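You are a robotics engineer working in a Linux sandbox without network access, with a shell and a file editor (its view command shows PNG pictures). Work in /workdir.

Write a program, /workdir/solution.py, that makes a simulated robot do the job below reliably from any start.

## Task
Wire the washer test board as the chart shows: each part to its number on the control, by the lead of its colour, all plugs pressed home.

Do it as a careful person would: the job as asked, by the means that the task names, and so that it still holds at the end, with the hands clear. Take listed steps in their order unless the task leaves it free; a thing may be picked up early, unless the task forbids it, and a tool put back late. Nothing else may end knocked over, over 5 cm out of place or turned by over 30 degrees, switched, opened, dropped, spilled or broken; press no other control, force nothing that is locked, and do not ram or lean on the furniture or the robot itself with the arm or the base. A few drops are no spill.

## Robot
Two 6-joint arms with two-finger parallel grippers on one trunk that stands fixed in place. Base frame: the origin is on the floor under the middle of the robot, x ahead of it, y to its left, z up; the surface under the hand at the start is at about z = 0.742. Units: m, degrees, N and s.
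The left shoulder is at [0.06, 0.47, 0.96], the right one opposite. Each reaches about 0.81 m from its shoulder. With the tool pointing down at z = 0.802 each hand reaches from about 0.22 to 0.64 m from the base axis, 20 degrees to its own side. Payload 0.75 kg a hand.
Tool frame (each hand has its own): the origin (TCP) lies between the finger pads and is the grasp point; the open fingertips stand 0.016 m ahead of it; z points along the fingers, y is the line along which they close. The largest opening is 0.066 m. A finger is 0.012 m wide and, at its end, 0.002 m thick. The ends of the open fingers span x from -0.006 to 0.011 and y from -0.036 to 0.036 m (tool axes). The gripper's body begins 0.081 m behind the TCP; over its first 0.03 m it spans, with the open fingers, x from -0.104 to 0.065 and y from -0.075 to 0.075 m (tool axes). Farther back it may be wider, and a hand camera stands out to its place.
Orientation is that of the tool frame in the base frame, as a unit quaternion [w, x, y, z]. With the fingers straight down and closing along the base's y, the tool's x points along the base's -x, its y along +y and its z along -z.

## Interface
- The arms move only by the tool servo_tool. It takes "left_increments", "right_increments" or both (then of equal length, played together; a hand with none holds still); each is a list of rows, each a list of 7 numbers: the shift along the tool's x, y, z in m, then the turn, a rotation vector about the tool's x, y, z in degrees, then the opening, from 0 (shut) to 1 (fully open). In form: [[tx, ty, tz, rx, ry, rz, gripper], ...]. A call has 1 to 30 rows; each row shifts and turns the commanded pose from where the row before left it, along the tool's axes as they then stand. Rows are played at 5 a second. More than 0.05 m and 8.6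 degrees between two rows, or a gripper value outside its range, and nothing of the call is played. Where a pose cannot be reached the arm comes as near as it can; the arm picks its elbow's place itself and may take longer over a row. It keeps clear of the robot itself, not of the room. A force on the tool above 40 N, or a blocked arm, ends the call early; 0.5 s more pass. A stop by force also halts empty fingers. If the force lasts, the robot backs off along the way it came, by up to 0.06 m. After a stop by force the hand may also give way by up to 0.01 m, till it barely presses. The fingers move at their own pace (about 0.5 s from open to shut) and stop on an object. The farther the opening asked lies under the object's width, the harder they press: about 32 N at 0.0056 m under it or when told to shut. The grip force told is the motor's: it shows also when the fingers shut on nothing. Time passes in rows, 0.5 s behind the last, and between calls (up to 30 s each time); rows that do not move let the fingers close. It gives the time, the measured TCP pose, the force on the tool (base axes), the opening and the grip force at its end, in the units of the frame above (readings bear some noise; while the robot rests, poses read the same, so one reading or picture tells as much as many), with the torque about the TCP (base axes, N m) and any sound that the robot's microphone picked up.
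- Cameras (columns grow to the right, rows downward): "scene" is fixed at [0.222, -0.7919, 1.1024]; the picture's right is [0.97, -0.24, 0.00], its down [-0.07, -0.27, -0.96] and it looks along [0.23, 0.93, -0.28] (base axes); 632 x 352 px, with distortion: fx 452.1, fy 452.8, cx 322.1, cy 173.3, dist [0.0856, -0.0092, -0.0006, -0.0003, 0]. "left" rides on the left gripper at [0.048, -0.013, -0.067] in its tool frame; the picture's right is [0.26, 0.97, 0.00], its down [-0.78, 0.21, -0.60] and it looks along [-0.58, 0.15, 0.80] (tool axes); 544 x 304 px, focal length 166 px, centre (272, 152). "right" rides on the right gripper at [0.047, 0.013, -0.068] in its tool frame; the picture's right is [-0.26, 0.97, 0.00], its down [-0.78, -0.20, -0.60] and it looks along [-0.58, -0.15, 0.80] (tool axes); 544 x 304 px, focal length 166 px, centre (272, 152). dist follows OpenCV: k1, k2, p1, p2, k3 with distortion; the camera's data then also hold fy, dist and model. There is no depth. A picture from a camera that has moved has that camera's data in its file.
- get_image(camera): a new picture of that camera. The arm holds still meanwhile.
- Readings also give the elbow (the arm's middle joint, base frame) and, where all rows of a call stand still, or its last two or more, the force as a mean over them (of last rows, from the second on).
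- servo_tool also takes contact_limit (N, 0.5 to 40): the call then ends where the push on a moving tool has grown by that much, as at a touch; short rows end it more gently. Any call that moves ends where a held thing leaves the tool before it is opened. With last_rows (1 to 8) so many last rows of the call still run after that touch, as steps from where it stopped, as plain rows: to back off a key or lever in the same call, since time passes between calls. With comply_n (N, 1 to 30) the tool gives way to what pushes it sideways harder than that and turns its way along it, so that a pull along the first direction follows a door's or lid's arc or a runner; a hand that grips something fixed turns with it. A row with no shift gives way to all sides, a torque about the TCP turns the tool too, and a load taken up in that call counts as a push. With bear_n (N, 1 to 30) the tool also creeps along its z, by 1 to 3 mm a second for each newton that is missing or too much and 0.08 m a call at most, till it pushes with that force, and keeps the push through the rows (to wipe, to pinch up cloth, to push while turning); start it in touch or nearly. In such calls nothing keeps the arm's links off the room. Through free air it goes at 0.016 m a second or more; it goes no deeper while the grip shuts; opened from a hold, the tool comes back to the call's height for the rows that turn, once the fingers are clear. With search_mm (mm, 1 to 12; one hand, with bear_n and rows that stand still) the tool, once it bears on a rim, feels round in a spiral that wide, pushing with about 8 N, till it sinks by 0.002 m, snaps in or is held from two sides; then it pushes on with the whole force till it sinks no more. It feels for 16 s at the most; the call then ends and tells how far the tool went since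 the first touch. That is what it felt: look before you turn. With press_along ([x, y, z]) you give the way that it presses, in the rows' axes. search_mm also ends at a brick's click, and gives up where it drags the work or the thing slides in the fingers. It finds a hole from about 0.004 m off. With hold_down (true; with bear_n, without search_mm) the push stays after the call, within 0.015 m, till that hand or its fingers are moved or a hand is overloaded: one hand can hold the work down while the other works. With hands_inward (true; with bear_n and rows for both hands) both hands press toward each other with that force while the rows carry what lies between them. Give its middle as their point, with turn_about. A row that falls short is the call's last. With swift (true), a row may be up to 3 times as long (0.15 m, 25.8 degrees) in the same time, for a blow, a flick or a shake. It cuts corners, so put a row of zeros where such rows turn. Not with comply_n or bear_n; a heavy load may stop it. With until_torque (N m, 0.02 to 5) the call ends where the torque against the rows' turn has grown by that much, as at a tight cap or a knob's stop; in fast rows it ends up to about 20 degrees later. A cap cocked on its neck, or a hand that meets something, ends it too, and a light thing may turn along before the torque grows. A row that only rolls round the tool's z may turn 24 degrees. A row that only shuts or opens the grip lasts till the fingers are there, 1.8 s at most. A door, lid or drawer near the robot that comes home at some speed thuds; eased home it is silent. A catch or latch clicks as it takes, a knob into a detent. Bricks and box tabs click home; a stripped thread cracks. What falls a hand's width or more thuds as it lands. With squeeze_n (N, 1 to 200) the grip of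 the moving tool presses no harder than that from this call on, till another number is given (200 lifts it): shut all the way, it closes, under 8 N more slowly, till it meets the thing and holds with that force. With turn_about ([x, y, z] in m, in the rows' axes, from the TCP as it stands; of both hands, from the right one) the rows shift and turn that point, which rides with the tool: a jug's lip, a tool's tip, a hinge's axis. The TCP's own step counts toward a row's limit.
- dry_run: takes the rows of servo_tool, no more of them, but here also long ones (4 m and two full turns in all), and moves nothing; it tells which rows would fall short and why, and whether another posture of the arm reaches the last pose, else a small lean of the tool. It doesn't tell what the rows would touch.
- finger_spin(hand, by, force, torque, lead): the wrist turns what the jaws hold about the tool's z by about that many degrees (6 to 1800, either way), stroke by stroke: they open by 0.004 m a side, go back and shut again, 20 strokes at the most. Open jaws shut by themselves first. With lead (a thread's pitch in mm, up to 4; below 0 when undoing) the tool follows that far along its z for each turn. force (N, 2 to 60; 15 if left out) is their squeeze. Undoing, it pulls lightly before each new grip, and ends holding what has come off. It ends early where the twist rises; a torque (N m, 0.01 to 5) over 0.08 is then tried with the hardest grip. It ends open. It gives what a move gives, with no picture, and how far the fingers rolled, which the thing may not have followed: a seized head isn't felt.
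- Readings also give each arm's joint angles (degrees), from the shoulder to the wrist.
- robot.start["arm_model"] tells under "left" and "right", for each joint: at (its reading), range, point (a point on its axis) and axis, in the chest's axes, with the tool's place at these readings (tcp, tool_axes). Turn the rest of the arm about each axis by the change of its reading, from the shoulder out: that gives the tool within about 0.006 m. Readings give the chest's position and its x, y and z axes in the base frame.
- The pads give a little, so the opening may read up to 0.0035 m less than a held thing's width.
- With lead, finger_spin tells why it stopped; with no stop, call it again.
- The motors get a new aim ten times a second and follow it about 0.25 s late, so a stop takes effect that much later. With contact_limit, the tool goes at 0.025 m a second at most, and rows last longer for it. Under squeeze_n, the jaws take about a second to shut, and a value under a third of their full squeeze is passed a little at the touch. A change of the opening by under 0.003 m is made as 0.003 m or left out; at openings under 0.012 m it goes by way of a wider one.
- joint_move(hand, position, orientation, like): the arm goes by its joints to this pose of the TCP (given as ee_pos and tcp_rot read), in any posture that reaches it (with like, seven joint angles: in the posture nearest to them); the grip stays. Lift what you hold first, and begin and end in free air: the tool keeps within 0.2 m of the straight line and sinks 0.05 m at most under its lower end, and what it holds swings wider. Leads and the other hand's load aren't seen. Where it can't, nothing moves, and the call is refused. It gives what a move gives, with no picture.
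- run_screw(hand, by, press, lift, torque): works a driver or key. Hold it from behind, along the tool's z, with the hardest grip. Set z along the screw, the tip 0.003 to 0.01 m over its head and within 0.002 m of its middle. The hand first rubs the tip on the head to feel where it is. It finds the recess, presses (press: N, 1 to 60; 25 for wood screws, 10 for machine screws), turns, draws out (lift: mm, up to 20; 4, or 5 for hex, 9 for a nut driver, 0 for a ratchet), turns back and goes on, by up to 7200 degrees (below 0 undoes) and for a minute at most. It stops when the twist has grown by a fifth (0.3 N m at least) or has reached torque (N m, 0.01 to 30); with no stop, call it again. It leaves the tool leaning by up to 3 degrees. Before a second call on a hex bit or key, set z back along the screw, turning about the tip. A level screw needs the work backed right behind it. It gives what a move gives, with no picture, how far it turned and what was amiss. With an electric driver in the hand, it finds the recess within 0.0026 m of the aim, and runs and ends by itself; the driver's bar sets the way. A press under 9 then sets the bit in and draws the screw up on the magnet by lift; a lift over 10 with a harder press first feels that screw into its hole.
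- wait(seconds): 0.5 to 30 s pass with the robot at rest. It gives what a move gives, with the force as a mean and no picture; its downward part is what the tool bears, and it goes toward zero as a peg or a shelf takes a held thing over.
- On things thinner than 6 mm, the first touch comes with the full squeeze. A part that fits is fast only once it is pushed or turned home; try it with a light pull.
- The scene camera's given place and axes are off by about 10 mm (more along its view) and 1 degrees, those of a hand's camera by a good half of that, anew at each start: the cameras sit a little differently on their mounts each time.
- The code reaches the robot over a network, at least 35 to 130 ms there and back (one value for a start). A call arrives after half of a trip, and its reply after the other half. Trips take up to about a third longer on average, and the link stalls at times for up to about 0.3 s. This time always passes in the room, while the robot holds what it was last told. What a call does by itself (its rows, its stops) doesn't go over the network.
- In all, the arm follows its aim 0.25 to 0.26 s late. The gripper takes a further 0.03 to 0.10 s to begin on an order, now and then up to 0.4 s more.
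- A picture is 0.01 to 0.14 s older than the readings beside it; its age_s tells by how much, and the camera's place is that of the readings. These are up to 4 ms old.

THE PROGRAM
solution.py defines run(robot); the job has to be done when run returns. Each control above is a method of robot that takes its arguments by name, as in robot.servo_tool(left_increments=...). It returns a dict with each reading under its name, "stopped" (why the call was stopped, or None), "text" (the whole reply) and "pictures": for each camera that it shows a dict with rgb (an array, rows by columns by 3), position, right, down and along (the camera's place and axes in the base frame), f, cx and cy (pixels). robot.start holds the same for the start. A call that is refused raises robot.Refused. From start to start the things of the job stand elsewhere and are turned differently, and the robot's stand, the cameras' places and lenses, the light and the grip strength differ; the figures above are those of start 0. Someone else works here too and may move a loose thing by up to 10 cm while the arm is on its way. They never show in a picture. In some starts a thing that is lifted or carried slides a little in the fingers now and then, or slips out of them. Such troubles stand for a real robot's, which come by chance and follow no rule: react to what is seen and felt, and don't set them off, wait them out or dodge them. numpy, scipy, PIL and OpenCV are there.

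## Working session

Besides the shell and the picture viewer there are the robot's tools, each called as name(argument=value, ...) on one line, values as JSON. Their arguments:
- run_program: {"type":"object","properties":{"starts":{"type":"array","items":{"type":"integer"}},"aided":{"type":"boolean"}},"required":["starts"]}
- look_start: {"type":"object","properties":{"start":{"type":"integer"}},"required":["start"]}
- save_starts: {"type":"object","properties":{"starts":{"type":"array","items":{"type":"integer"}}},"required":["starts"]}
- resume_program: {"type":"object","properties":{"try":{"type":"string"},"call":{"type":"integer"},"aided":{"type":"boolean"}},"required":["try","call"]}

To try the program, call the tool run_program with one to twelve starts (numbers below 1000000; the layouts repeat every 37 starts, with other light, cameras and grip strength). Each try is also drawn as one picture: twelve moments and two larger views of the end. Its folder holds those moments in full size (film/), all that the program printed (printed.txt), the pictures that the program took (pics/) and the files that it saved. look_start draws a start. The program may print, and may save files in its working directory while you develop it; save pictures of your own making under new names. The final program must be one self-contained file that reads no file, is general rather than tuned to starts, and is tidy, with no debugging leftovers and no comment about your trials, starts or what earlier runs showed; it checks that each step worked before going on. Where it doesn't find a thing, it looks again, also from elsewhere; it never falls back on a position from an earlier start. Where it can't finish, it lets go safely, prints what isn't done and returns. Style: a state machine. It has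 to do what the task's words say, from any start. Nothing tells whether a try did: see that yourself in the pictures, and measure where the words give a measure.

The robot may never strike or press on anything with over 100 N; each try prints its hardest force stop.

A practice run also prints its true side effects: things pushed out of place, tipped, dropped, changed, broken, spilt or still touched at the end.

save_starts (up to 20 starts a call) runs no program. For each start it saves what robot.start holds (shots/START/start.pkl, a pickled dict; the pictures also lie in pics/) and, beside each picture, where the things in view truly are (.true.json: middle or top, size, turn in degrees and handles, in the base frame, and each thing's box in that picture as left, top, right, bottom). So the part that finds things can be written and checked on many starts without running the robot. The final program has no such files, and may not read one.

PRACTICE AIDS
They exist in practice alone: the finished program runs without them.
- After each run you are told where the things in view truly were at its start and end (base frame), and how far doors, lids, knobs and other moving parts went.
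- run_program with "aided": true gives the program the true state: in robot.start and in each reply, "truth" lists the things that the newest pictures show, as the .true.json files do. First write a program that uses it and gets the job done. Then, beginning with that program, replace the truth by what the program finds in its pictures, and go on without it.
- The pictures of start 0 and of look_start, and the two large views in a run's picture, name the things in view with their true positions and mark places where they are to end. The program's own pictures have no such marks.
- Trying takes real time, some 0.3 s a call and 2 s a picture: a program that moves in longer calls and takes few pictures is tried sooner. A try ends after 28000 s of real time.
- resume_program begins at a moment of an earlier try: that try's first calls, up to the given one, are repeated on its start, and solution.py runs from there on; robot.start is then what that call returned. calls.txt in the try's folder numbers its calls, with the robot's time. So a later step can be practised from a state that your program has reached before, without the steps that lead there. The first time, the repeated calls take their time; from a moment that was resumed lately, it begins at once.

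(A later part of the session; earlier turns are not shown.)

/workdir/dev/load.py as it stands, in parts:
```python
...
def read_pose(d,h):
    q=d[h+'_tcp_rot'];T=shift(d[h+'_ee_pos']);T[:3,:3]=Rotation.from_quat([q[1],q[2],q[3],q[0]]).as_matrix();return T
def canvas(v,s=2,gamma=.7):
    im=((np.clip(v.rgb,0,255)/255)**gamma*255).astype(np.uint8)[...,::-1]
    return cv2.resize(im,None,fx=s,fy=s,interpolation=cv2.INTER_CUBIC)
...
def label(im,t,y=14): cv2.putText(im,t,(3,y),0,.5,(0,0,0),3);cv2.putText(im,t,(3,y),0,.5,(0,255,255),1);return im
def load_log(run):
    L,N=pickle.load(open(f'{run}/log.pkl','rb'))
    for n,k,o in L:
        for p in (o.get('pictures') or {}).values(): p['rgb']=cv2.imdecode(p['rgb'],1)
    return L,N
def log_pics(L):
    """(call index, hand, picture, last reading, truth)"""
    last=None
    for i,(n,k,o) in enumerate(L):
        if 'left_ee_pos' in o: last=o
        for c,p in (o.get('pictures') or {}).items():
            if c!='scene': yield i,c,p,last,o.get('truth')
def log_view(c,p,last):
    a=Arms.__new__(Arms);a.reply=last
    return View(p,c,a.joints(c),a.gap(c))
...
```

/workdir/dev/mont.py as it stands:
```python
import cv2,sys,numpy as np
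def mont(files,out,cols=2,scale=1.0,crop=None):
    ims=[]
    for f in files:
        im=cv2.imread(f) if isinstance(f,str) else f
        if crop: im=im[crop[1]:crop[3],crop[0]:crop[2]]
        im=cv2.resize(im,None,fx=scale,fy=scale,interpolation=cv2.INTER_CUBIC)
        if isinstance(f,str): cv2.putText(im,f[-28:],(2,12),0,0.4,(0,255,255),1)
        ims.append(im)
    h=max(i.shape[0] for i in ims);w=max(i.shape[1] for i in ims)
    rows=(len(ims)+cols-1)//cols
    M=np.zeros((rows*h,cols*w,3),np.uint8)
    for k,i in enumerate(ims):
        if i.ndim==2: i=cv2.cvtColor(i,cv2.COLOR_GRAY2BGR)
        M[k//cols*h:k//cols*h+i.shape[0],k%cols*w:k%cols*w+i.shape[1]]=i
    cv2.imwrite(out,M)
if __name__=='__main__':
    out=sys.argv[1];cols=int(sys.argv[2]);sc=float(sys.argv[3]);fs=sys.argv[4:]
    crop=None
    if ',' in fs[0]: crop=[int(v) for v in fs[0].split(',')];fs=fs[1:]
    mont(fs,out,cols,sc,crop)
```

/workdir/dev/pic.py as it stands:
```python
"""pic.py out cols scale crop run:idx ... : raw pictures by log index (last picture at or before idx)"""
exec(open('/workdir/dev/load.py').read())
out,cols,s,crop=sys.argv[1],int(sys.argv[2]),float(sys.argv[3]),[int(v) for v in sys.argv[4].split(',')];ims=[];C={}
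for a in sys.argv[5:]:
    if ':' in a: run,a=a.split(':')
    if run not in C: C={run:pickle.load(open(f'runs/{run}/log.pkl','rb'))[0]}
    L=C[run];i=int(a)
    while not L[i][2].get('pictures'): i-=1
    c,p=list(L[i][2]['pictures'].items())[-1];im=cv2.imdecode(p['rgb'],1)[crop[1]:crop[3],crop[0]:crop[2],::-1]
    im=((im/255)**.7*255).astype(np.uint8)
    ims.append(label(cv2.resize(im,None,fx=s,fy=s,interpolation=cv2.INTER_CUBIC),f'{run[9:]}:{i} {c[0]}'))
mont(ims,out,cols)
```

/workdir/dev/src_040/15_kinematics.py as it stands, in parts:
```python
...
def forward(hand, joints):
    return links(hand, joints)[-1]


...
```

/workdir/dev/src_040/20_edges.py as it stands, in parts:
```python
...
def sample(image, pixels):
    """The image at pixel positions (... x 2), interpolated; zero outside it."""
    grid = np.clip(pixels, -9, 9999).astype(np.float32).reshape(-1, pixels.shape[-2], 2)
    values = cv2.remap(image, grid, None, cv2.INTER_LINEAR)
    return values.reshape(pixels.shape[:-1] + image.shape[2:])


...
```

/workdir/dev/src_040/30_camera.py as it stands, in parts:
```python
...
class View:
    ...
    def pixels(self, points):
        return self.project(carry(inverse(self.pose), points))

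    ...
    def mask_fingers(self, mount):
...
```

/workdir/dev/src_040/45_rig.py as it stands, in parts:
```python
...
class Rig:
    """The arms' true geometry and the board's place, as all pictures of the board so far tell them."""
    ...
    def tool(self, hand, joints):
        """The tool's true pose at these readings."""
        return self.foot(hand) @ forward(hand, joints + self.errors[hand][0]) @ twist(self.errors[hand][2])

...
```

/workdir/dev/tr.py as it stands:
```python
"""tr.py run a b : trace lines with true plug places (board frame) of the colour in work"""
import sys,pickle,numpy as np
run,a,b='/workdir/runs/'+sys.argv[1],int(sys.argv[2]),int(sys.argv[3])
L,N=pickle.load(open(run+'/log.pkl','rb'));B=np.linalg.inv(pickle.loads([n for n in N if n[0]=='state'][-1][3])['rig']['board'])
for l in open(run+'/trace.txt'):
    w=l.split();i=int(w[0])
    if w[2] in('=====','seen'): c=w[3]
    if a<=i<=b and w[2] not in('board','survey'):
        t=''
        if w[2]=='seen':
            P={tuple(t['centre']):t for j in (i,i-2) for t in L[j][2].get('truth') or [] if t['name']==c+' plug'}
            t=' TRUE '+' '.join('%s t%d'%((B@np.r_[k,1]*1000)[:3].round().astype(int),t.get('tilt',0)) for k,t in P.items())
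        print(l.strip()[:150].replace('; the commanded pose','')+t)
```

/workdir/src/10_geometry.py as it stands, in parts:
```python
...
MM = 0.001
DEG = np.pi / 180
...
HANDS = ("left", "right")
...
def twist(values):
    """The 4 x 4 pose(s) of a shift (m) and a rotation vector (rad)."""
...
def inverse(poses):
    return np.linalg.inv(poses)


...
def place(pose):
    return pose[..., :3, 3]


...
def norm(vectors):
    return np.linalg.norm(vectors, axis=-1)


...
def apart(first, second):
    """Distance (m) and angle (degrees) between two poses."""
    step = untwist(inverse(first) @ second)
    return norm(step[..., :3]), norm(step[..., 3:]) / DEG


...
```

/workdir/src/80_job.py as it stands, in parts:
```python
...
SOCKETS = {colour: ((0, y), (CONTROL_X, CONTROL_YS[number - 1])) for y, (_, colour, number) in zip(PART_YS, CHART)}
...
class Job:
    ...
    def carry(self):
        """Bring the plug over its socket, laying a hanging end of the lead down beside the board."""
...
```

View /workdir/runs/041_start138/film.png

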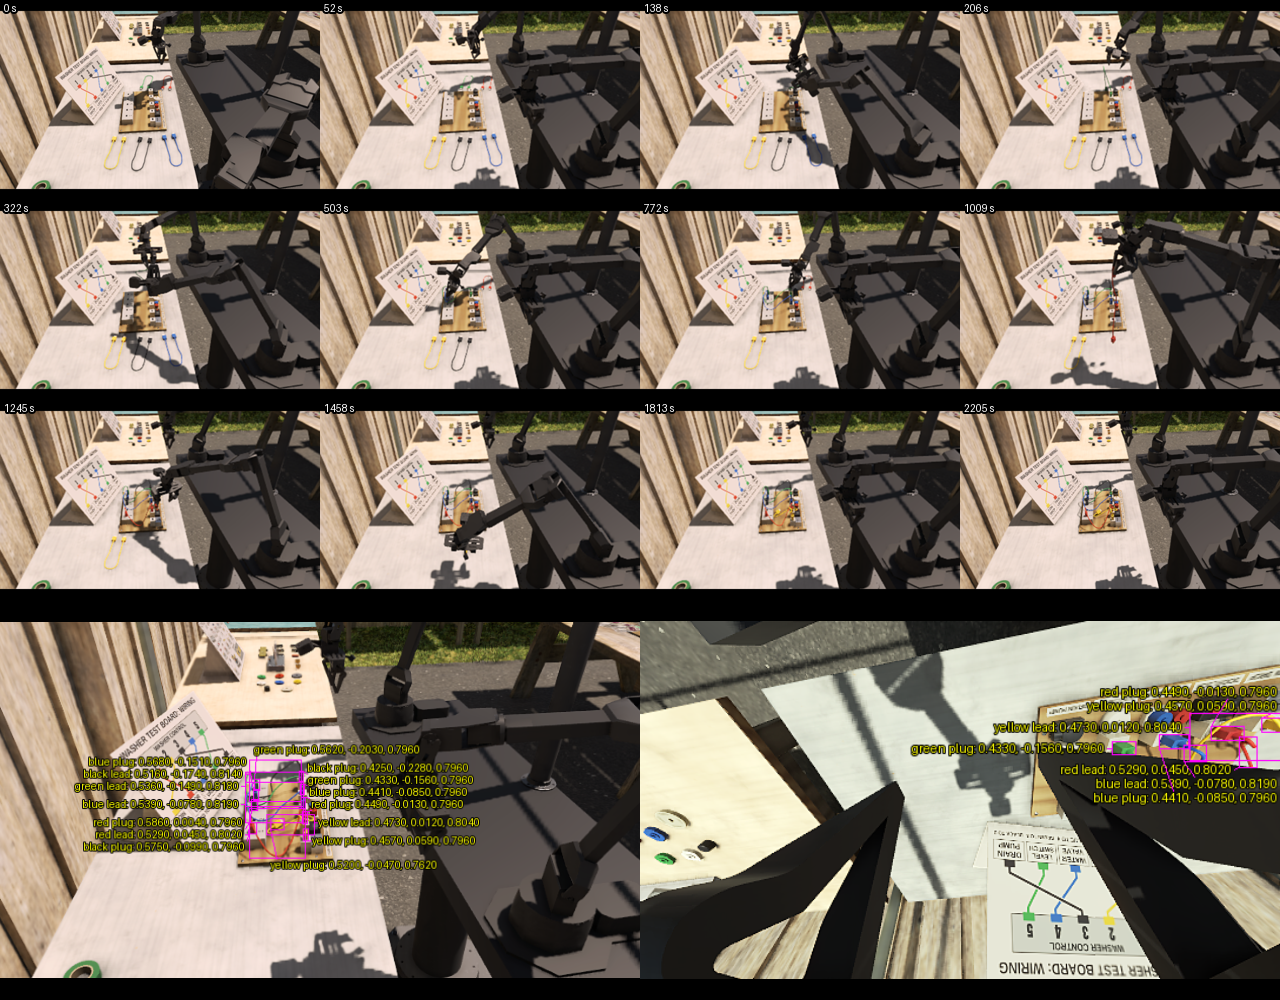

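```bash
cd /workdir; cat > dev/lost.py <<'E'
"""lost.py out run:colour:a:b:n ... : nearest crops of the true loose plug"""
exec(open('/workdir/dev/load.py').read())
ims=[]
for a in sys.argv[2:]:
    run,col,i0,i1,n=a.split(':')
    L,N=load_log('runs/'+run);S=[x for x in N if x[0]=='state'];rig=Rig();vars(rig).update(pickle.loads(S[-1][3])['rig']);F=[]
    for i,c,p,last,tr in log_pics(L):
        if int(i0)<=i<=int(i1):
            for t in tr or []:
                if t['name']!=col+' plug': continue
                P=np.array([t['centre']]);q=carry(inverse(rig.board),P)[0]/MM
                if any(norm(q-[*s,12])<14 for s in SOCKETS[col]): continue
                v=log_view(c,p,last);v.mask_fingers(rig.mount[c]);v.pose=rig.tool(c,v.joints)@rig.mount[c];px=v.pixels(P)
                if sample(v.clear,px)[0]>.99: F.append((norm(place(v.pose)-P[0]),i,v,px[0],q,t.get('tilt')))
    print(a,len(F),F and F[0][4].round(),F and F[0][5])
    for d,i,v,px,_,_ in sorted(sorted(F,key=lambda f:f[0])[:int(n)],key=lambda f:f[1]):
        h=int(8/d);im=cv2.getRectSubPix(canvas(v,1),(2*h,2*h),tuple(map(float,px)))
        ims.append(label(cv2.resize(im,(220,220),interpolation=cv2.INTER_CUBIC),f'{run[9:]}:{i} {d*1000:.0f}'))
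mont(ims,sys.argv[1],6)
E
python3 dev/lost.py view/a.png 041_start133:green:279:404:3 041_start138:green:108:174:3 041_start138:yellow:1023:1300:6 041_start132:black:323:500:3 041_start117:red:446:470:3 041_start133:blue:459:500:3 041_start138:yellow:686:730:3 041_start138:yellow:801:840:3 033_start101:green:102:168:3
```

```text
041_start133:green:279:404:3 51 [ 188. -130.  -32.] 78
041_start138:green:108:174:3 16 [  28. -196.  -25.] 12
041_start138:yellow:1023:1300:6 89 [ 78.  45. -22.] 95
041_start132:black:323:500:3 34 [  -1. -282.  -32.] 80
041_start117:red:446:470:3 12 [128. 197. -32.] 80
041_start133:blue:459:500:3 11 [ 33. 198. -31.] 78
041_start138:yellow:686:730:3 35 [143. 237. -40.] 90
041_start138:yellow:801:840:3 9 [ 40. 330. -37.] 90
033_start101:green:102:168:3 18 [  23. -196.  -25.] 12
```

View /workdir/view/a.png

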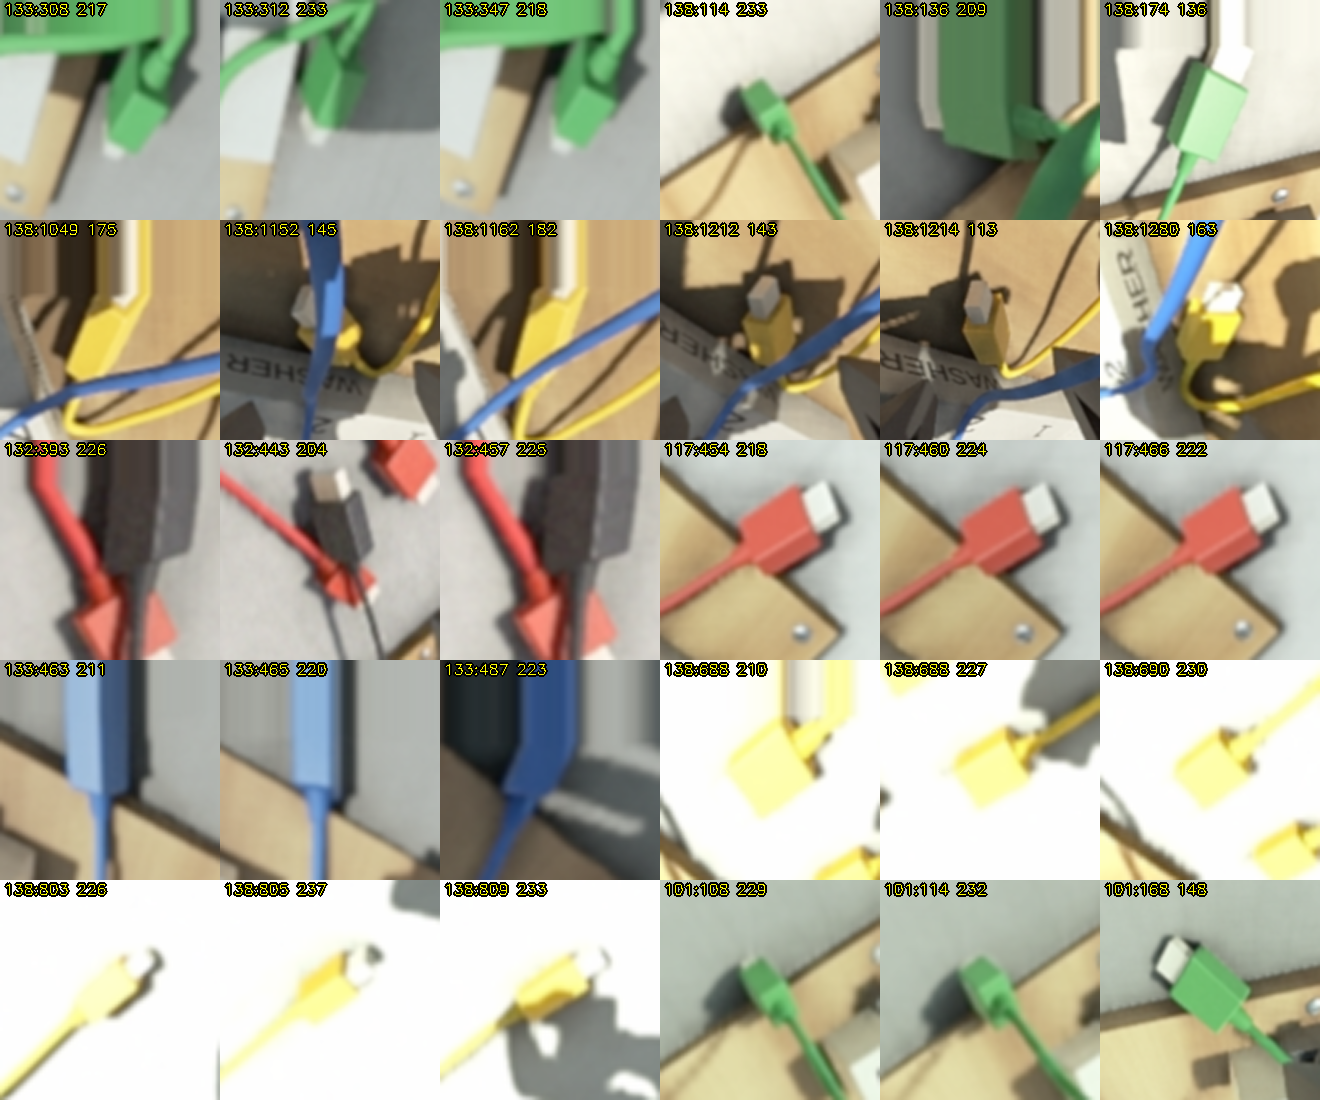

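```bash
cd /workdir; f(){ echo "== $1"; python3 dev/tr.py $1 $2 $3 | sed -E 's/ t[0-9]+ / /; s/seen [a-z]+ //; s/TRUE.*//' | cut -c1-92; }; f 041_start133 279 345; f 041_start138 108 184; f 041_start132 323 378;  f 041_start132 435 505; f 041_start117 446 470; f 041_start133 459 492;  f 041_start138 686 722; f 041_start138 1085 1219
```

```text
== 041_start133
279 ===== green (134.7, -104) right
286 [156 -78 5.7 35] [161 -85 -11.1 34] [196 -126 -49 11.0] [156 -78 3.4 36] [156 -79 7.3 40
292 [186 -120 -31 41] [180 -110 -19.7 27] [184 -112 -26 36] [172 -90 3.2 22] [177 -103 -12.5
298 [16.5 -99 -33 16.5] [24 -80 -26 21] [23 -76 -13.5 21] [26 -76 -26 27] [18.0 -98 -27 21] 
305 [189 -115 -39 62] [183 -127 -30 59] [190 -112 -39 42] [188 -117 -35 42] [188 -117 -38 41
312 [168 -75 6.2 33] [169 -73 7.8 32] [165 -97 5.8 18.0] [169 -74 3.9 41] [179 -112 -38 37] 
318 [187 -125 -38 46] [184 -118 -31 39] [186 -123 -37 44] [184 -107 -27 37] [187 -123 -37 30
325 [4.5 -62 5.8 26] [180 -128 -27 37] [181 -123 -30 33] [194 -108 -36 33] 
345 ===== green (134.7, -104) right
== 041_start138
108 ===== green (134.7, -104) right
114 [29 -195 -25 59] [29 -194 -26 47] [12.1 -205 10.4 16.8] [14.9 -205 4.4 18.7] [-8.6 -39 -
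120 [29 -194 -27 53] [29 -195 -25 40] [30 -194 -34 33] [29 -193 -29 38] [-19.2 -36 -32 27] 
126 [30 -193 -27 63] [31 -195 -28 36] 
132 [28 -193 -27 66] [50 -218 7.5 40] [26 -194 -35 33] [37 -205 -13.9 40] [24 -189 -29 35] 
138 [0.7 -185 -18.7 29] [-7.1 -189 6.4 26] [0.2 -181 -23 25] [18.1 -195 -40 41] [0.5 -181 -1
144 [-11.3 -60 4.6 29] [-21 -50 -26 9.7] [-19.1 -49 -24 19.2] [319 -198 -37 30] [331 -191 -3
151 [33 -119 -27 30] [29 -112 -22 31] [44 -136 -29 24] 
171 [331 446 11.8 27] 
174 pick right 0.361 1.77 [28 -194 -26] [0.1 -10.1 -56] [-37 -34 -90]
174 ===== green (134.7, -104) right
180 [7.3 -226 -38 62] [10.5 -226 -38 30] [6.6 -229 -44 28] [6.7 -225 -35 27] [8.0 -227 -30 1
182 pick right 0.634 0.364 [7.7 -226 -38] [54 2.1 -19.2] [-0.0 -68 0.0]
184 pick right 0.666 0.429 [7.6 -226 -36] [53 2.2 -21] [0.0 -68 0.0]
== 041_start132
323 ===== black (134.7, 0) right
329 [62 -418 -23 14.6] [62 -411 5.1 10.6] [60 -413 -8.6 15.8] [69 -419 -36 16.8] [61 -411 -3
335 [-0.5 -380 9.6 32] [108 -324 -42 20] [-27 -152 1.4 28] [-155 -304 8.7 13.7] [-153 -300 8
341 [-7.9 -284 -39 47] [161 -387 5.0 14.0] [176 -391 -32 10.2] [-0.3 -298 -16.5 40] [173 -38
347 [-22 -140 0.3 15.4] [-43 -166 5.0 31] [-150 -58 -40 22] [-167 -85 -36 31] [-169 -93 -43 
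353 [191 -192 -39 23] [169 -186 -24 31] [172 -184 -40 28] [213 -211 7.8 25] [217 -217 2.5 23
360 [-171 52 -39 27] [8.4 235 2.7 10.1] [-1.5 233 5.8 12.0] [-177 48 -42 17.7] [-3.0 226 8.4
366 [163 208 -37 32] [181 216 -34 13.8] [151 213 10.6 10.5] [165 214 -12.3 17.3] [184 223 -3
372 [-172 234 -41 27] [-173 206 -42 26] [-32 398 11.8 13.3] [-162 226 9.7 18.2] [-169 212 -2
378 [120 371 -38 13.3] [117 373 -40 15.9] [115 374 -30 16.6] [114 375 -13.3 20] [109 379 5.8
378 ===== black (134.7, 0) right
== 041_start132
440 [120 372 -35 13.9] [118 374 -37 18.4] [35 279 4.1 6.2] [123 373 -34 21] [114 377 -12.1 2
443 pick right 0.404 0.634 [9.5 -310 2.0] [31 -31 -37] [-47 -47 -81]
443 ===== black (134.7, 0) right
449 [-114 -209 -44 17.6] [-169 -233 -35 25] [-173 -228 -44 24] [-112 -206 -43 23] [-26 -150 
455 [2.5 -386 10.4 23] [1.2 -378 1.8 38] [-113 -212 -40 29] [-155 -306 8.0 20] [105 -322 -39
461 [-11.4 -285 -35 55] [-5.8 -289 -39 25] [177 -381 -38 15.7] [-0.9 -292 -19.9 32] [174 -38
467 [-167 -82 -36 31] [-39 -168 6.3 20] [-152 -54 -42 24] [-21 -139 0.4 9.0] [-98 -59 -44 21
473 [170 -186 -28 32] [258 -217 -37 36] [237 -215 -14.5 23] [250 -218 -28 37] [178 -182 -14.
480 [-168 52 -40 27] [-4.3 230 9.3 13.0] [5.4 236 6.2 13.6] [10.5 241 8.2 34] [-150 -50 -43 
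486 [161 210 -38 30] [151 216 7.2 18.3] [183 225 -38 22] [182 222 -40 22] [190 120 -42 22] 
492 [-173 235 -40 24] [-32 400 8.6 14.9] [-171 210 -31 18.6] [-68 356 -38 16.7] [-169 222 8.
498 [119 370 -42 22] [118 373 -33 14.6] [116 373 -28 22] [109 380 7.7 24] [123 373 -35 22] 
501 pick right 0.614 0.911 [-10.7 -286 -34] [-24 -51 -9.7] [-55 -51 -83]
503 pick right 0.586 0.78 [-10.6 -286 -34] [-25 -51 -9.3] [-55 -51 -83]
== 041_start117
446 ===== red (134.7, 104) left
452 [128 202 -34 74] [130 200 -35 40] [128 201 -34 45] [127 202 -33 46] [130 201 -36 39] 
458 [128 203 -32 77] [128 202 -34 48] [129 202 -35 37] [127 204 -30 75] [127 200 -34 30] 
458 ===== red (134.7, 104) left
464 [128 203 -32 73] [127 202 -29 32] [129 202 -35 37] [132 194 -40 36] [127 200 -34 27] 
464 ===== red (134.7, 104) left
470 [128 203 -33 69] [131 200 -38 28] [128 203 -33 39] [127 204 -30 67] [-11.7 49 11.6 36] 
470 ===== yellow (0, 144) left
== 041_start133
459 ===== blue (134.7, -52) left
465 [28 198 -38 50] 
471 [27 203 -34 61] [28 200 -34 34] [16.2 206 4.6 17.7] 
477 [-23 -29 -13.7 38] [-9.7 -12.0 2.0 22] [-33 -40 -26 33] [-11.4 -15.5 1.6 33] [-17.7 -6.4
483 [26 201 -36 59] [28 201 -33 56] [29 203 -32 60] [24 195 -40 34] [27 195 -36 36] 
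== 041_start138
686 ===== yellow (0, 144) left
692 [190 231 -39 61] [143 239 -39 57] [188 233 -35 56] [119 246 15.4 29] [143 239 -38 29] 
698 [191 230 -41 55] [143 238 -41 50] [194 235 -43 27] [189 231 -35 16.9] [189 234 -39 27] 
705 [144 240 -42 43] [147 244 -41 24] 
712 [136 240 -36 42] 
718 [144 238 -40 61] [191 230 -40 50] [138 236 -35 55] [146 241 -41 32] [181 228 -32 43] 
== 041_start138
1085 ===== yellow (134.7, 52) right
1091 [77 47 -19.3 52] [85 45 -27 34] [90 76 -25 41] [82 57 -17.3 35] [11.4 121 -29 32] 
1098 [-23 208 -42 39] [-5.8 161 8.6 44] [-28 212 -39 41] [-22 195 -26 40] [-19.6 198 -31 33]
1105 [80 44 -24 55] [86 45 -30 43] [84 52 -25 43] [84 52 -28 37] [76 47 -19.3 48] 
1112 [80 47 -30 61] [78 48 -27 37] [85 32 4.2 19.0] [80 64 -15.2 29] [79 42 -26 31] 
1119 [75 48 -26 52] [68 59 -16.9 38] [83 48 -28 44] [1.0 132 10.2 19.4] [87 76 -24 44] 
1125 [-2.3 135 12.7 16.5] [-5.4 127 6.5 21] 
1132 [83 52 -26 48] [78 44 -19.7 44] [86 52 -24 39] 
1138 [85 56 -25 36] [86 48 -15.7 42] [83 30 4.9 42] [85 48 -18.7 50] 
1152 pick right 0.294 4.71 [80 45 -28] [17.3 -41 -36] [-42 -66 -55]
1152 ===== yellow (134.7, 52) right
1158 [80 48 -25 48] [86 52 -29 34] [63 41 7.6 22] [81 51 -29 31] [-10.5 161 8.2 44] 
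1164 [79 50 -27 35] [82 33 7.3 27] [-16.7 217 -38 27] [77 47 -29 24] 
1171 [81 43 -25 55] [84 44 -29 38] [81 53 -24 40] [79 45 -23 54] [85 53 -29 41] 
1178 [86 54 -24 41] [86 48 -16.8 38] [85 46 -14.9 39] [87 59 -30 40] [84 56 -30 34] 
1184 [82 51 -25 44] [90 58 -22 39] 
1191 [-3.5 126 5.0 25] 
1197 [77 46 -25 48] [74 61 -14.7 43] [1.3 135 10.0 10.3] [85 50 -28 36] [2.2 136 9.1 15.0] 
1212 pick right 0.631 8.45 [79 46 -22] [31 -48 5.8] [-72 -102 -41]
1214 pick right 0.613 7.44 [79 46 -22] [31 -48 5.4] [-77 -100 -44]
1216 STOP stopped in row 1 (right hand): the force on the tool passed its limit at 40 N (the
1216 MISHAP pick stopped in row 1 (right hand): the force on the tool passed its limit at 40
1219 ===== yellow (134.7, 52) right
```

```bash
cd /workdir; f(){ echo "== $1"; python3 dev/tr.py $1 $2 $3 | sed -E 's/ t[0-9]+ / /; s/seen [a-z]+ //; s/TRUE.*//' | cut -c1-100; }; f 041_start133 138 278 | grep -v "held left right"; f 041_start138 922 1022; python3 dev/pic.py view/a.png 4 1.6 150,20,400,240 041_start133:192 246 261 271 277 041_start138:932 950 985
```

```text
== 041_start133
146 held right 0.687 74.1 [7.3 16.7] 46.7 moved 30.7 [-0.5 0.6] 0.833
148 hover [-0.2 0.7 -4.3 -0.2 -0.3 0.3] [43 58 52 -10.1 26 16.4]
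149 pressed 2 False [-4.0 -2.5 -3.5 -0.2 -0.7 0.1] [-6.0 -7.0 5.9]
150 pressed 9 False [-5.8 -7.2 -0.1 0.2 -0.3 0.5] [2.9 1.8 12.6]
151 pressed 9 False [-6.2 -7.1 0.1 0.3 -0.4 0.5] [1.8 0.6 13.7]
154 STOP stopped in row 1 (right hand): the force on the tool changed by as much as was asked now li
154 pressed 9 search False [-7.5 -2.0 8.0 -1.5 -2.6 -0.4] [1.5 0.6 0.1]
155 held right 0.666 84.2 [5.8 12.7] 89.7 moved 0.302 [-1.6 -4.0] 43
157 held right 0.72 90.8 [5.2 12.8] 88.8 moved 0.302 [-0.6 0.1] -0.938
159 held right 0.7 87.9 [4.9 13.1] 88.4 moved 0.26 [-0.3 0.3] -0.351
159 meet 3.15 [62 -122 214] [0.6 0.6 0.5] 0.201 [35 33 65 45 48 74] [35 39 86 124 54 4.5] [28 50 70 
167 shut left 21 [-3.9 -0.9 18.2] 135 0.101
174 shut left 16.8 [-6.1 -0.4 19.4] 135 0.136
182 shut right 20.2 [8.1 0.6 15.6] 45.1 32.2
191 held right 0.703 75.6 [7.7 16.9] 44.9 moved 30.6 [-0.8 0.6] 1.04
199 hover [-1.3 -0.1 -5.2 -0.0 -0.2 0.2] [43 59 48 -8.4 30 14.5]
200 pressed 2 False [-0.1 0.9 1.4 -0.2 0.2 -0.0] [-7.4 -7.0 6.2]
201 pressed 9 False [-0.7 0.8 1.6 0.2 0.7 0.1] [-3.8 -5.2 12.3]
202 pressed 9 False [-2.0 1.4 1.7 0.2 0.2 -0.1] [1.1 1.4 12.7]
205 STOP stopped in row 1 (right hand): the force on the tool changed by as much as was asked now li
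205 pressed 9 search False [-3.3 -0.9 6.9 -2.6 -4.0 1.3] [4.9 5.0 -0.4]
206 held right 0.685 65.3 [3.6 11.5] 60.3 moved -89.7 [-4.0 -5.4] 15.4
208 held right 0.671 67.8 [3.8 11.3] 62.3 moved -89.5 [0.2 -0.2] 2.09
210 held right 0.718 72.3 [3.7 11.3] 62.3 moved -89.5 [-0.1 0.0] -0.0316
210 meet 2.64 [-74 -111 201] [-0.0 -1.0 0.2] 0.191 [44 18.2 87 37 49 124] [37 35 82 82 69 -21] [32 3
217 shut left 16.9 [0.7 -1.6 21] 165 -0.451
223 blocked [-5.9 -4.7 -9.5]
231 shut right 20.4 [8.5 -1.1 15.7] 44.9 32
241 held right 0.731 78.8 [7.9 17.1] 46.3 moved 30.8 [-0.8 0.9] 1.9
245 hover [0.6 0.7 -3.1 0.0 -0.4 -0.4] [43 58 52 -9.0 27 14.6]
246 pressed 2 False [0.5 1.5 1.1 -0.1 0.2 -0.1] [-9.1 -8.8 3.9]
247 pressed 9 False [-1.9 1.5 3.2 0.6 0.9 0.1] [-6.5 -6.6 10.2]
248 pressed 13 False [-4.0 2.7 5.0 0.7 0.9 0.2] [2.1 3.1 13.6]
249 pressed 19 False [-4.6 3.3 5.3 0.7 0.9 0.2] [0.2 -0.2 15.2]
250 pressed 24 False [-4.9 3.3 5.6 0.4 1.1 0.2] [-5.7 -4.6 16.3]
251 pressed 28 False [-5.0 3.5 5.6 0.6 0.6 0.3] [0.0 1.4 14.9]
252 pressed 16 False [-5.5 3.6 6.0 0.6 0.6 0.2] [-6.2 -6.1 16.0]
254 held right 0.665 74.7 [8.1 14.2] 51.7 moved 28.7 [0.3 -2.9] 5.43
256 seat (134.7, -104) 5.17 0.799
264 shut right 20.4 [6.8 -1.7 13.9] 47.2 32.5
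265 pressed 13 False [-1.9 1.3 9.0 0.8 0.5 1.1] [-7.4 -6.4 16.5]
266 pressed 19 False [-2.6 2.0 10.5 1.3 1.1 1.2] [-12.3 -9.9 25]
267 pressed 24 False [-3.2 2.3 13.4 1.2 1.4 1.3] [-11.4 -10.3 27]
270 seat (134.7, -104) 4.85 0.754
271 blocked [-4.7 -3.2 -10.9]
272 STOP stopped in row 1 (right hand): the force on the tool passed its limit at 62 N (the readings
272 shut right 14.3 [-5.6 -0.7 10.4] 46.4 32.6
273 STOP stopped in row 7 (right hand): the force on the tool passed its limit at 41 N (the readings
275 seat (134.7, -104) 1.2 0.267
277 shut right 0 [5.5 0.1 13.5] 44.9 32.2
== 041_start138
924 STOP stopped in row 1 (right hand): the force on the tool changed by as much as was asked now li
924 pressed 9 search False [-4.1 4.4 1.6 -1.2 -2.1 0.3] [-3.4 -5.4 2.7]
925 held right 0.715 97.7 [4.6 9.4] 74.2 moved 0.0811 [-1.6 -1.3] 8.2
927 held right 0.726 99.6 [4.6 9.1] 75.1 moved 0.144 [0.0 -0.3] 0.899
929 held right 0.724 99.8 [4.5 9.1] 76.2 moved 0.0846 [-0.1 -0.0] 1.06
929 meet 2.61 [0.5 120 232] [0.8 0.1 0.7] 0.204 [39 37 59 52 59 104] [32 29 100 115 65 40] [35 39 74
933 held left right 0.603 138 [5.3 8.6] 77.7 moved 0.104 [0.8 -0.6] 1.54
937 shut left 26 [-4.6 -0.5 18.7] 135 -0.0168
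941 held left right 0.587 132 [5.5 8.5] 77.7 moved 0.069 [0.2 -0.1] 0.0191
944 shut left 16.7 [-6.3 0.5 20] 135 0.313
949 held left right 0.716 147 [-7.1 19.7] 134 moved -0.0802 [-0.8 -0.5] -1.13
950 blocked [-22 -17.4 -9.9]
954 held left right 0.722 131 [-7.2 20] 133 moved 0.0339 [-0.1 0.5] -0.409
955 blocked [-9.0 0.3 13.0]
959 held left right 0.677 142 [-6.9 20] 134 moved 0.0765 [0.2 -0.0] 0.301
960 blocked [-11.0 2.2 0.7]
964 held left right 0.715 145 [-6.9 20] 134 moved 0.0703 [0.1 -0.0] -0.136
965 blocked [-8.5 1.8 4.0]
967 MISHAP hand_over the other hand got no hold of the plug
970 meet 1.55 [17.0 113 230] [-0.6 -0.5 0.6] 0.203 [31 33 93 110 66 16.3] [34 40 75 99 60 33]
974 held left right 0.732 127 [-7.1 20] 134 moved -0.101 [-0.2 -0.2] -0.0708
975 blocked [-30 -18.9 -2.9]
979 held left right 0.699 129 [-7.3 21] 134 moved -0.1 [-0.3 0.6] 0.338
980 blocked [-14.5 -4.8 12.0]
984 held left right 0.701 146 [-6.9 21] 134 moved 0.077 [0.5 0.3] -0.0409
985 blocked [-10.9 1.9 1.3]
989 held left right 0.7 146 [-7.0 21] 134 moved 0.0491 [-0.1 0.1] 0.108
990 blocked [-11.8 1.6 5.2]
992 MISHAP hand_over the other hand got no hold of the plug
995 meet 1.45 [17.9 101 228] [-0.6 -0.6 0.5] 0.203 [32 35 90 109 66 11.6] [33 37 80 101 59 24]
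999 held left right 0.697 111 [-7.0 19.9] 133 moved -0.0358 [-0.0 -1.0] -0.621
1000 blocked [-28 -19.1 -1.4]
1004 held left right 0.69 128 [-7.1 20] 134 moved -0.117 [-0.0 0.3] 0.363
1005 blocked [-15.2 -4.4 10.6]
1009 held left right 0.678 140 [-7.2 21] 134 moved 0.148 [-0.1 0.3] 0.192
1010 blocked [-10.8 3.0 2.2]
1014 held left right 0.704 148 [-7.1 21] 134 moved 0.0424 [0.1 0.1] -0.0412
1015 blocked [-12.1 1.9 4.0]
1017 MISHAP hand_over the other hand got no hold of the plug
```

View /workdir/view/a.png

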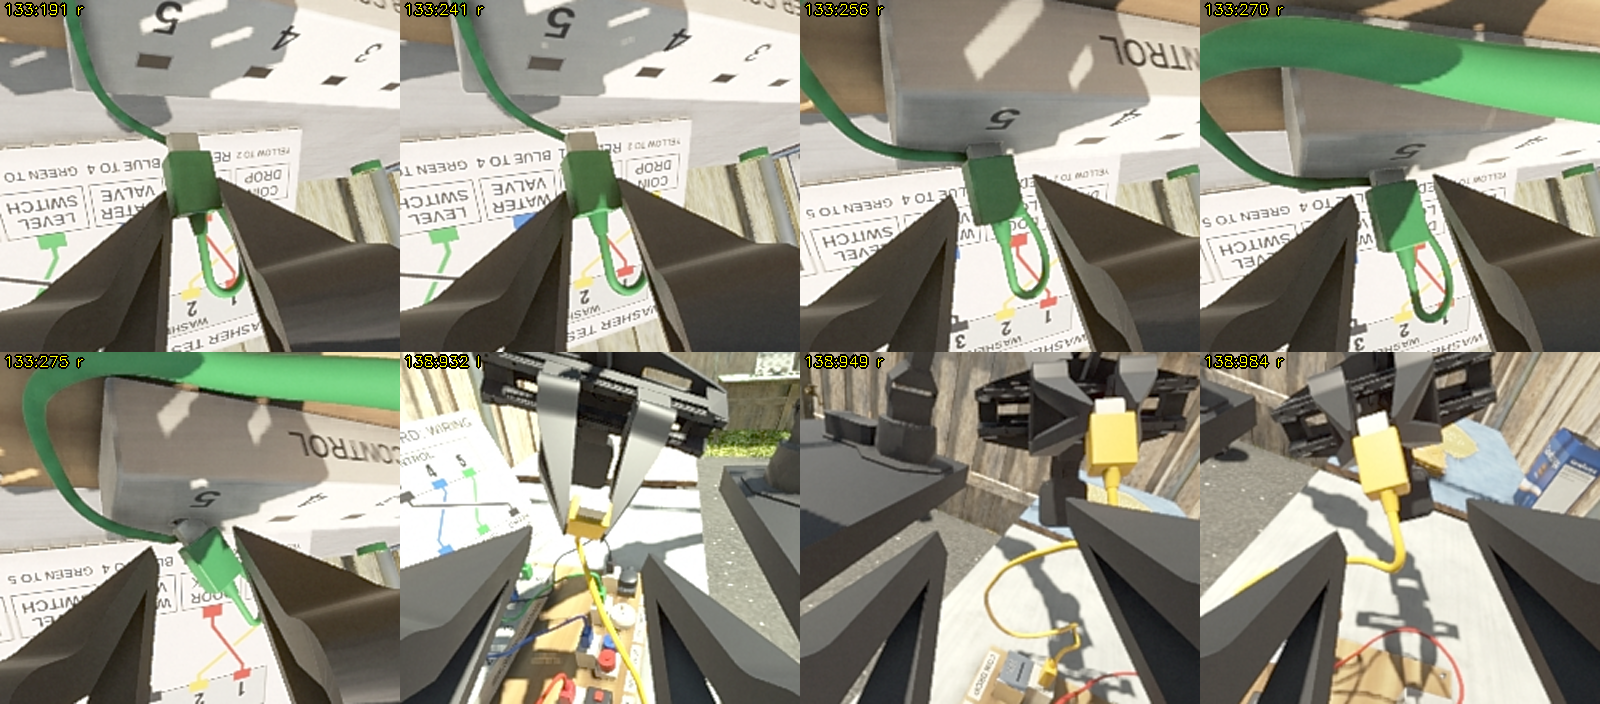

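```bash
cd /workdir; cat > dev/lagof.py <<'E'
"""lagof.py run hand a b: aim - measured at each state"""
exec(open('/workdir/dev/load.py').read())
run,h=sys.argv[1:3]
L,N=pickle.load(open(f'/workdir/runs/{run}/log.pkl','rb'))
for n in N:
    if n[0]=='state' and int(sys.argv[3])<=n[2]<=int(sys.argv[4]):
        d=pickle.loads(n[3])['arms'];last=[o for _,_,o in L[:n[2]+1] if 'left_ee_pos' in o][-1]
        T=read_pose(last,h);A=forward(h,d['aim'][h])
        print(n[2],n[1],(place(A-T)/MM).round(1),(Rotation.from_matrix(A[:3,:3]@T[:3,:3].T).as_rotvec()/DEG).round(1))
E
python3 dev/lagof.py 041_start138 right 850 1030; python3 dev/lagof.py 041_start133 right 130 280; python3 - <<'E'
import pickle
L,N=pickle.load(open('/workdir/runs/041_start138/log.pkl','rb'))
for i in (892,893,894,923,924):
    n,k,o=L[i];print(i,{a:b for a,b in k.items() if 'incr' not in a},o['right_ee_pos'],[l for l in o['text'].splitlines() if not l.startswith(('left','right','chest','time'))])
E
```

```text
856 pick [ 2.8  2.1 -2.3] [-3.8  4.9 -1. ]
864 lift [10.4 15.4 22.7] [-3.5  5.4 -1.4]
866 meet [10.4 15.4 22.7] [-3.5  5.4 -1.4]
867 hand_over [10.4 15.4 22.7] [-3.5  5.4 -1.4]
879 carry [14.8  8.5 -7. ] [-2.7  5.6 -1.5]
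882 insert [  1.3   2.1 -19.7] [-2.3  5.1 -1. ]
929 meet [ 7.   6.7 12.8] [-5.6 11.6 -2.9]
930 hand_over [47.9 29.2 16.2] [-6.4 13.2 -3.7]
946 hand_over [47.1 32.4 33.8] [-6.1 11.9 -3.4]
967 recover [43.2 28.9 29.1] [-6.  11.9 -3.2]
970 meet [12.  33.5 97.1] [-7.4 12.2 -2.9]
971 hand_over [12.2 33.6 97.2] [-7.4 12.2 -2.9]
992 recover [43.5 26.3 18.1] [-5.9 11.7 -3.3]
995 meet [11.2 32.4 97.5] [-7.3 12.4 -3.1]
996 hand_over [11.9 32.8 97.5] [-7.1 12.5 -3.3]
1017 recover [42.9 26.2 20. ] [-6.1 11.7 -3.1]
1023 choose [12.  33.  98.6] [-7.3 12.3 -2.9]
1023 find [12.  33.  98.6] [-7.3 12.3 -2.9]
130 hand_over [-1.1 -2.2  4.4] [-0.3 -0.5 -0.2]
141 carry [-2.4  1.4  8.9] [ 0.1 -0.8  0.3]
145 insert [-3.4  0.5 -7.1] [-0.3  0.3  0.1]
159 meet [-1.2  6.  11. ] [-1.8  1.3  0.6]
160 hand_over [ 9.6  4.6 11.2] [-1.8  1.9 -0.8]
176 hand_over [ 9.2  6.2 10.3] [-2.3  1.6 -0.1]
187 carry [ 7.1  7.8 -1.4] [-2.4  2.3  0.1]
190 insert [ 5.8 -2.  -4.6] [-2.4  2.2 -0.1]
210 meet [ 5.   6.6 10.7] [-4.4  5.1  2. ]
211 hand_over [21.   7.4 28.7] [-4.6  6.5  1.1]
219 hand_over [25.   8.1 30.2] [-5.5  6.1  1.2]
236 carry [21.8  6.6 29.6] [-5.   5.7  1.4]
240 insert [ 7.   0.5 -5.3] [-4.9  5.8  1.4]
254 check [1.9 2.2 9.7] [-4.5  5.2  1.7]
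279 choose [ 2.5 -1.2 17.5] [ 0.5 -1.2 -0.1]
279 find [ 2.5 -1.2 17.5] [ 0.5 -1.2 -0.1]
892 {} [0.584, -0.054, 0.822] []
893 {'bear_n': 9, 'search_mm': 4, 'press_along': [0.7445151048924366, -0.0028988500394837298, 0.6675993223898996]} [0.5812, -0.0483, 0.8174] ['the right tool went since the first touch: [-0.0046, 0.0063, -0.0041]']
894 {'contact_limit': 0.5} [0.581, -0.048, 0.8173] ["stopped in row 1 (right hand): the force on the tool changed by as much as was asked; the commanded pose now lies on the row's line, as far along as the tool got"]
923 {'bear_n': 9, 'search_mm': 4, 'press_along': [0.9135047937118723, -0.008249771280014124, 0.4067443092893333]} [0.58, -0.0467, 0.8127] ['the right tool went since the first touch: [0.0013, -0.0007, -0.0021]']
924 {'contact_limit': 0.5} [0.5798, -0.0465, 0.8128] ["stopped in row 1 (right hand): the force on the tool changed by as much as was asked; the commanded pose now lies on the row's line, as far along as the tool got"]
```

```bash
cd /workdir; cat > dev/t_aim.py <<'E'
exec(open('/workdir/dev/load.py').read())
for d in sorted(sum((glob.glob('/workdir/runs/'+g) for g in sys.argv[1:]),[])):
  L,N=pickle.load(open(d+'/log.pkl','rb'))
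  for h in HANDS:
    A=read_pose(L[0][2],h);tag='start';E=[];A0=A
    def out():
        if len(E)>3:
            e=np.array(E);R=twist(np.r_[0,0,0,e[:,3:6].mean(0)])[:3,:3]
            print(d[23:],h[0],tag,len(E),((e[:,:3]-e[:,6:]@(R-np.eye(3)).T).mean(0)/MM).round(1),(e[:,3:6].mean(0)/DEG).round(1))
    for i,(n,k,o) in enumerate(L):
        if h+'_increments' not in k: continue
        P=A
        for r in k[h+'_increments']: A=A@twist(np.array(r[:6])*[1,1,1,DEG,DEG,DEG])
        T=read_pose(o,h)
        if o['stopped'] or 'out of reach' in o['text']:
            out();A0=A=T;E=[];tag='%d %s'%(i,'nudge' if k.get('contact_limit')==.5 else 'limit' if 'contact_limit' in k else 'search' if 'search_mm' in k else 'other')
        elif apart(P,A)[0]>.03 and T[2,3]>.85: E.append(np.r_[place(A-T),Rotation.from_matrix(A[:3,:3]@T[:3,:3].T).as_rotvec(),place(A-A0)])
    out()
E
python3 dev/t_aim.py 041_start13* 041_start128 041_start115 041_start146 | cut -c1-70; grep -c snagged runs/041*/trace.txt
```

```text
115 l start 66 [-5.7  2.  -2.1] [-0.4  0.8  0.2]
115 l 672 search 31 [-0.2 -0.7  3.7] [ 0.1 -0.1 -0.1]
115 r start 36 [-0.9  0.6  1.2] [-0.2 -0.6  0.1]
115 r 220 nudge 9 [-0.3  0.5 -0.2] [ 0.1  0.3 -0.2]
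115 r 264 other 7 [-0.5  0.4 -0.4] [-0.6  0.1  0.1]
115 r 357 other 53 [-3.   0.7  1.4] [-0.5 -0.2 -0. ]
128 l start 88 [-12.9   1.1   0.9] [ 0.4 -0.8 -1.1]
128 l 1020 nudge 10 [ 1.2 -0.3 -1.4] [ 0.3 -0.2 -0.1]
128 l 1099 other 5 [0.  0.  5.7] [-0.  -0.   0.5]
128 r start 40 [0.4 0.5 0.7] [-0.3 -0.4 -0. ]
128 r 206 nudge 20 [0.7 0.9 2.6] [-0.   0.  -0.1]
128 r 319 search 40 [ 1.5 -0.6  3.9] [-0.  -0.4  0. ]
128 r 485 other 11 [0.8 2.7 3.7] [ 0.5 -0.1  0.5]
128 r 636 nudge 10 [0.5 1.  0.2] [0.1 0.1 0.1]
128 r 700 nudge 10 [-0.1  3.5  1. ] [0.2 0.  0.3]
128 r 776 nudge 6 [-1.6 -2.6 -8.1] [-0.2  0.9 -0.3]
128 r 842 other 6 [ 3.8 -4.   3. ] [ 0.5 -0.4 -0.5]
128 r 874 nudge 4 [ 0.2 -0.2  2.5] [-0.2 -0.1 -0.2]
128 r 900 other 18 [-1.6  2.2  2.8] [ 0.5 -0.3  0.3]
132 l start 116 [-2.   0.5  2.6] [-0.  -0.7  0. ]
132 r start 146 [ 2.  -0.9  3.1] [ 0.  -0.1 -0.2]
133 l start 183 [-7.9  0.8  2.6] [ 0.  -0.4 -0. ]
133 l 917 limit 59 [-1.8  1.1 -2.1] [0.6 0.  0.1]
133 r start 33 [0.7 0.3 1. ] [-0.3 -0.5  0. ]
133 r 154 nudge 7 [1.  0.5 1.4] [-0.1 -0.2 -0. ]
133 r 205 nudge 10 [ 2.1  1.2 -0.4] [-0.2 -0.2 -0.2]
133 r 273 other 89 [ 0.  -2.  -0.2] [-0.8  0.1  0. ]
138 l start 79 [-1.2 -1.3 -7.5] [-1.9 -0.4 -0.2]
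138 l 665 nudge 116 [-3.6  2.5  0.2] [ 0.6 -0.2  0.1]
138 r start 21 [-0.8 -0.3 -0.2] [-0.2 -0.2  0. ]
138 r 100 search 46 [1.9 0.1 2.1] [-0.2 -0.3 -0.3]
138 r 306 nudge 22 [2.  0.6 4.1] [-0.1 -0.  -0.2]
138 r 445 nudge 71 [-1.   1.4  4.5] [ 0.  -0.5 -0.3]
138 r 924 nudge 47 [1.  0.9 0.3] [-0.2 -0.  -0. ]
138 r 1081 other 43 [0.6 2.5 4.1] [ 0.5 -0.4 -0.3]
138 r 1216 other 52 [-0.3  0.3 -0.6] [-0.3  0.5  0.2]
146 l start 42 [-1.4  0.5  0.8] [-0.  -0.4 -0.2]
146 l 387 search 7 [ 1.9  0.2 -2. ] [0.3 0.4 0.3]
146 l 440 nudge 41 [0.7 1.1 4.1] [ 0.2 -0.5  0. ]
146 r start 90 [ 0.5 -1.4  0.3] [-0.5 -0.7 -0.2]
runs/041_start112/trace.txt:4
runs/041_start115/trace.txt:0
runs/041_start117/trace.txt:0
runs/041_start128/trace.txt:0
runs/041_start132/trace.txt:0
runs/041_start133/trace.txt:2
runs/041_start138/trace.txt:0
runs/041_start146/trace.txt:0
```

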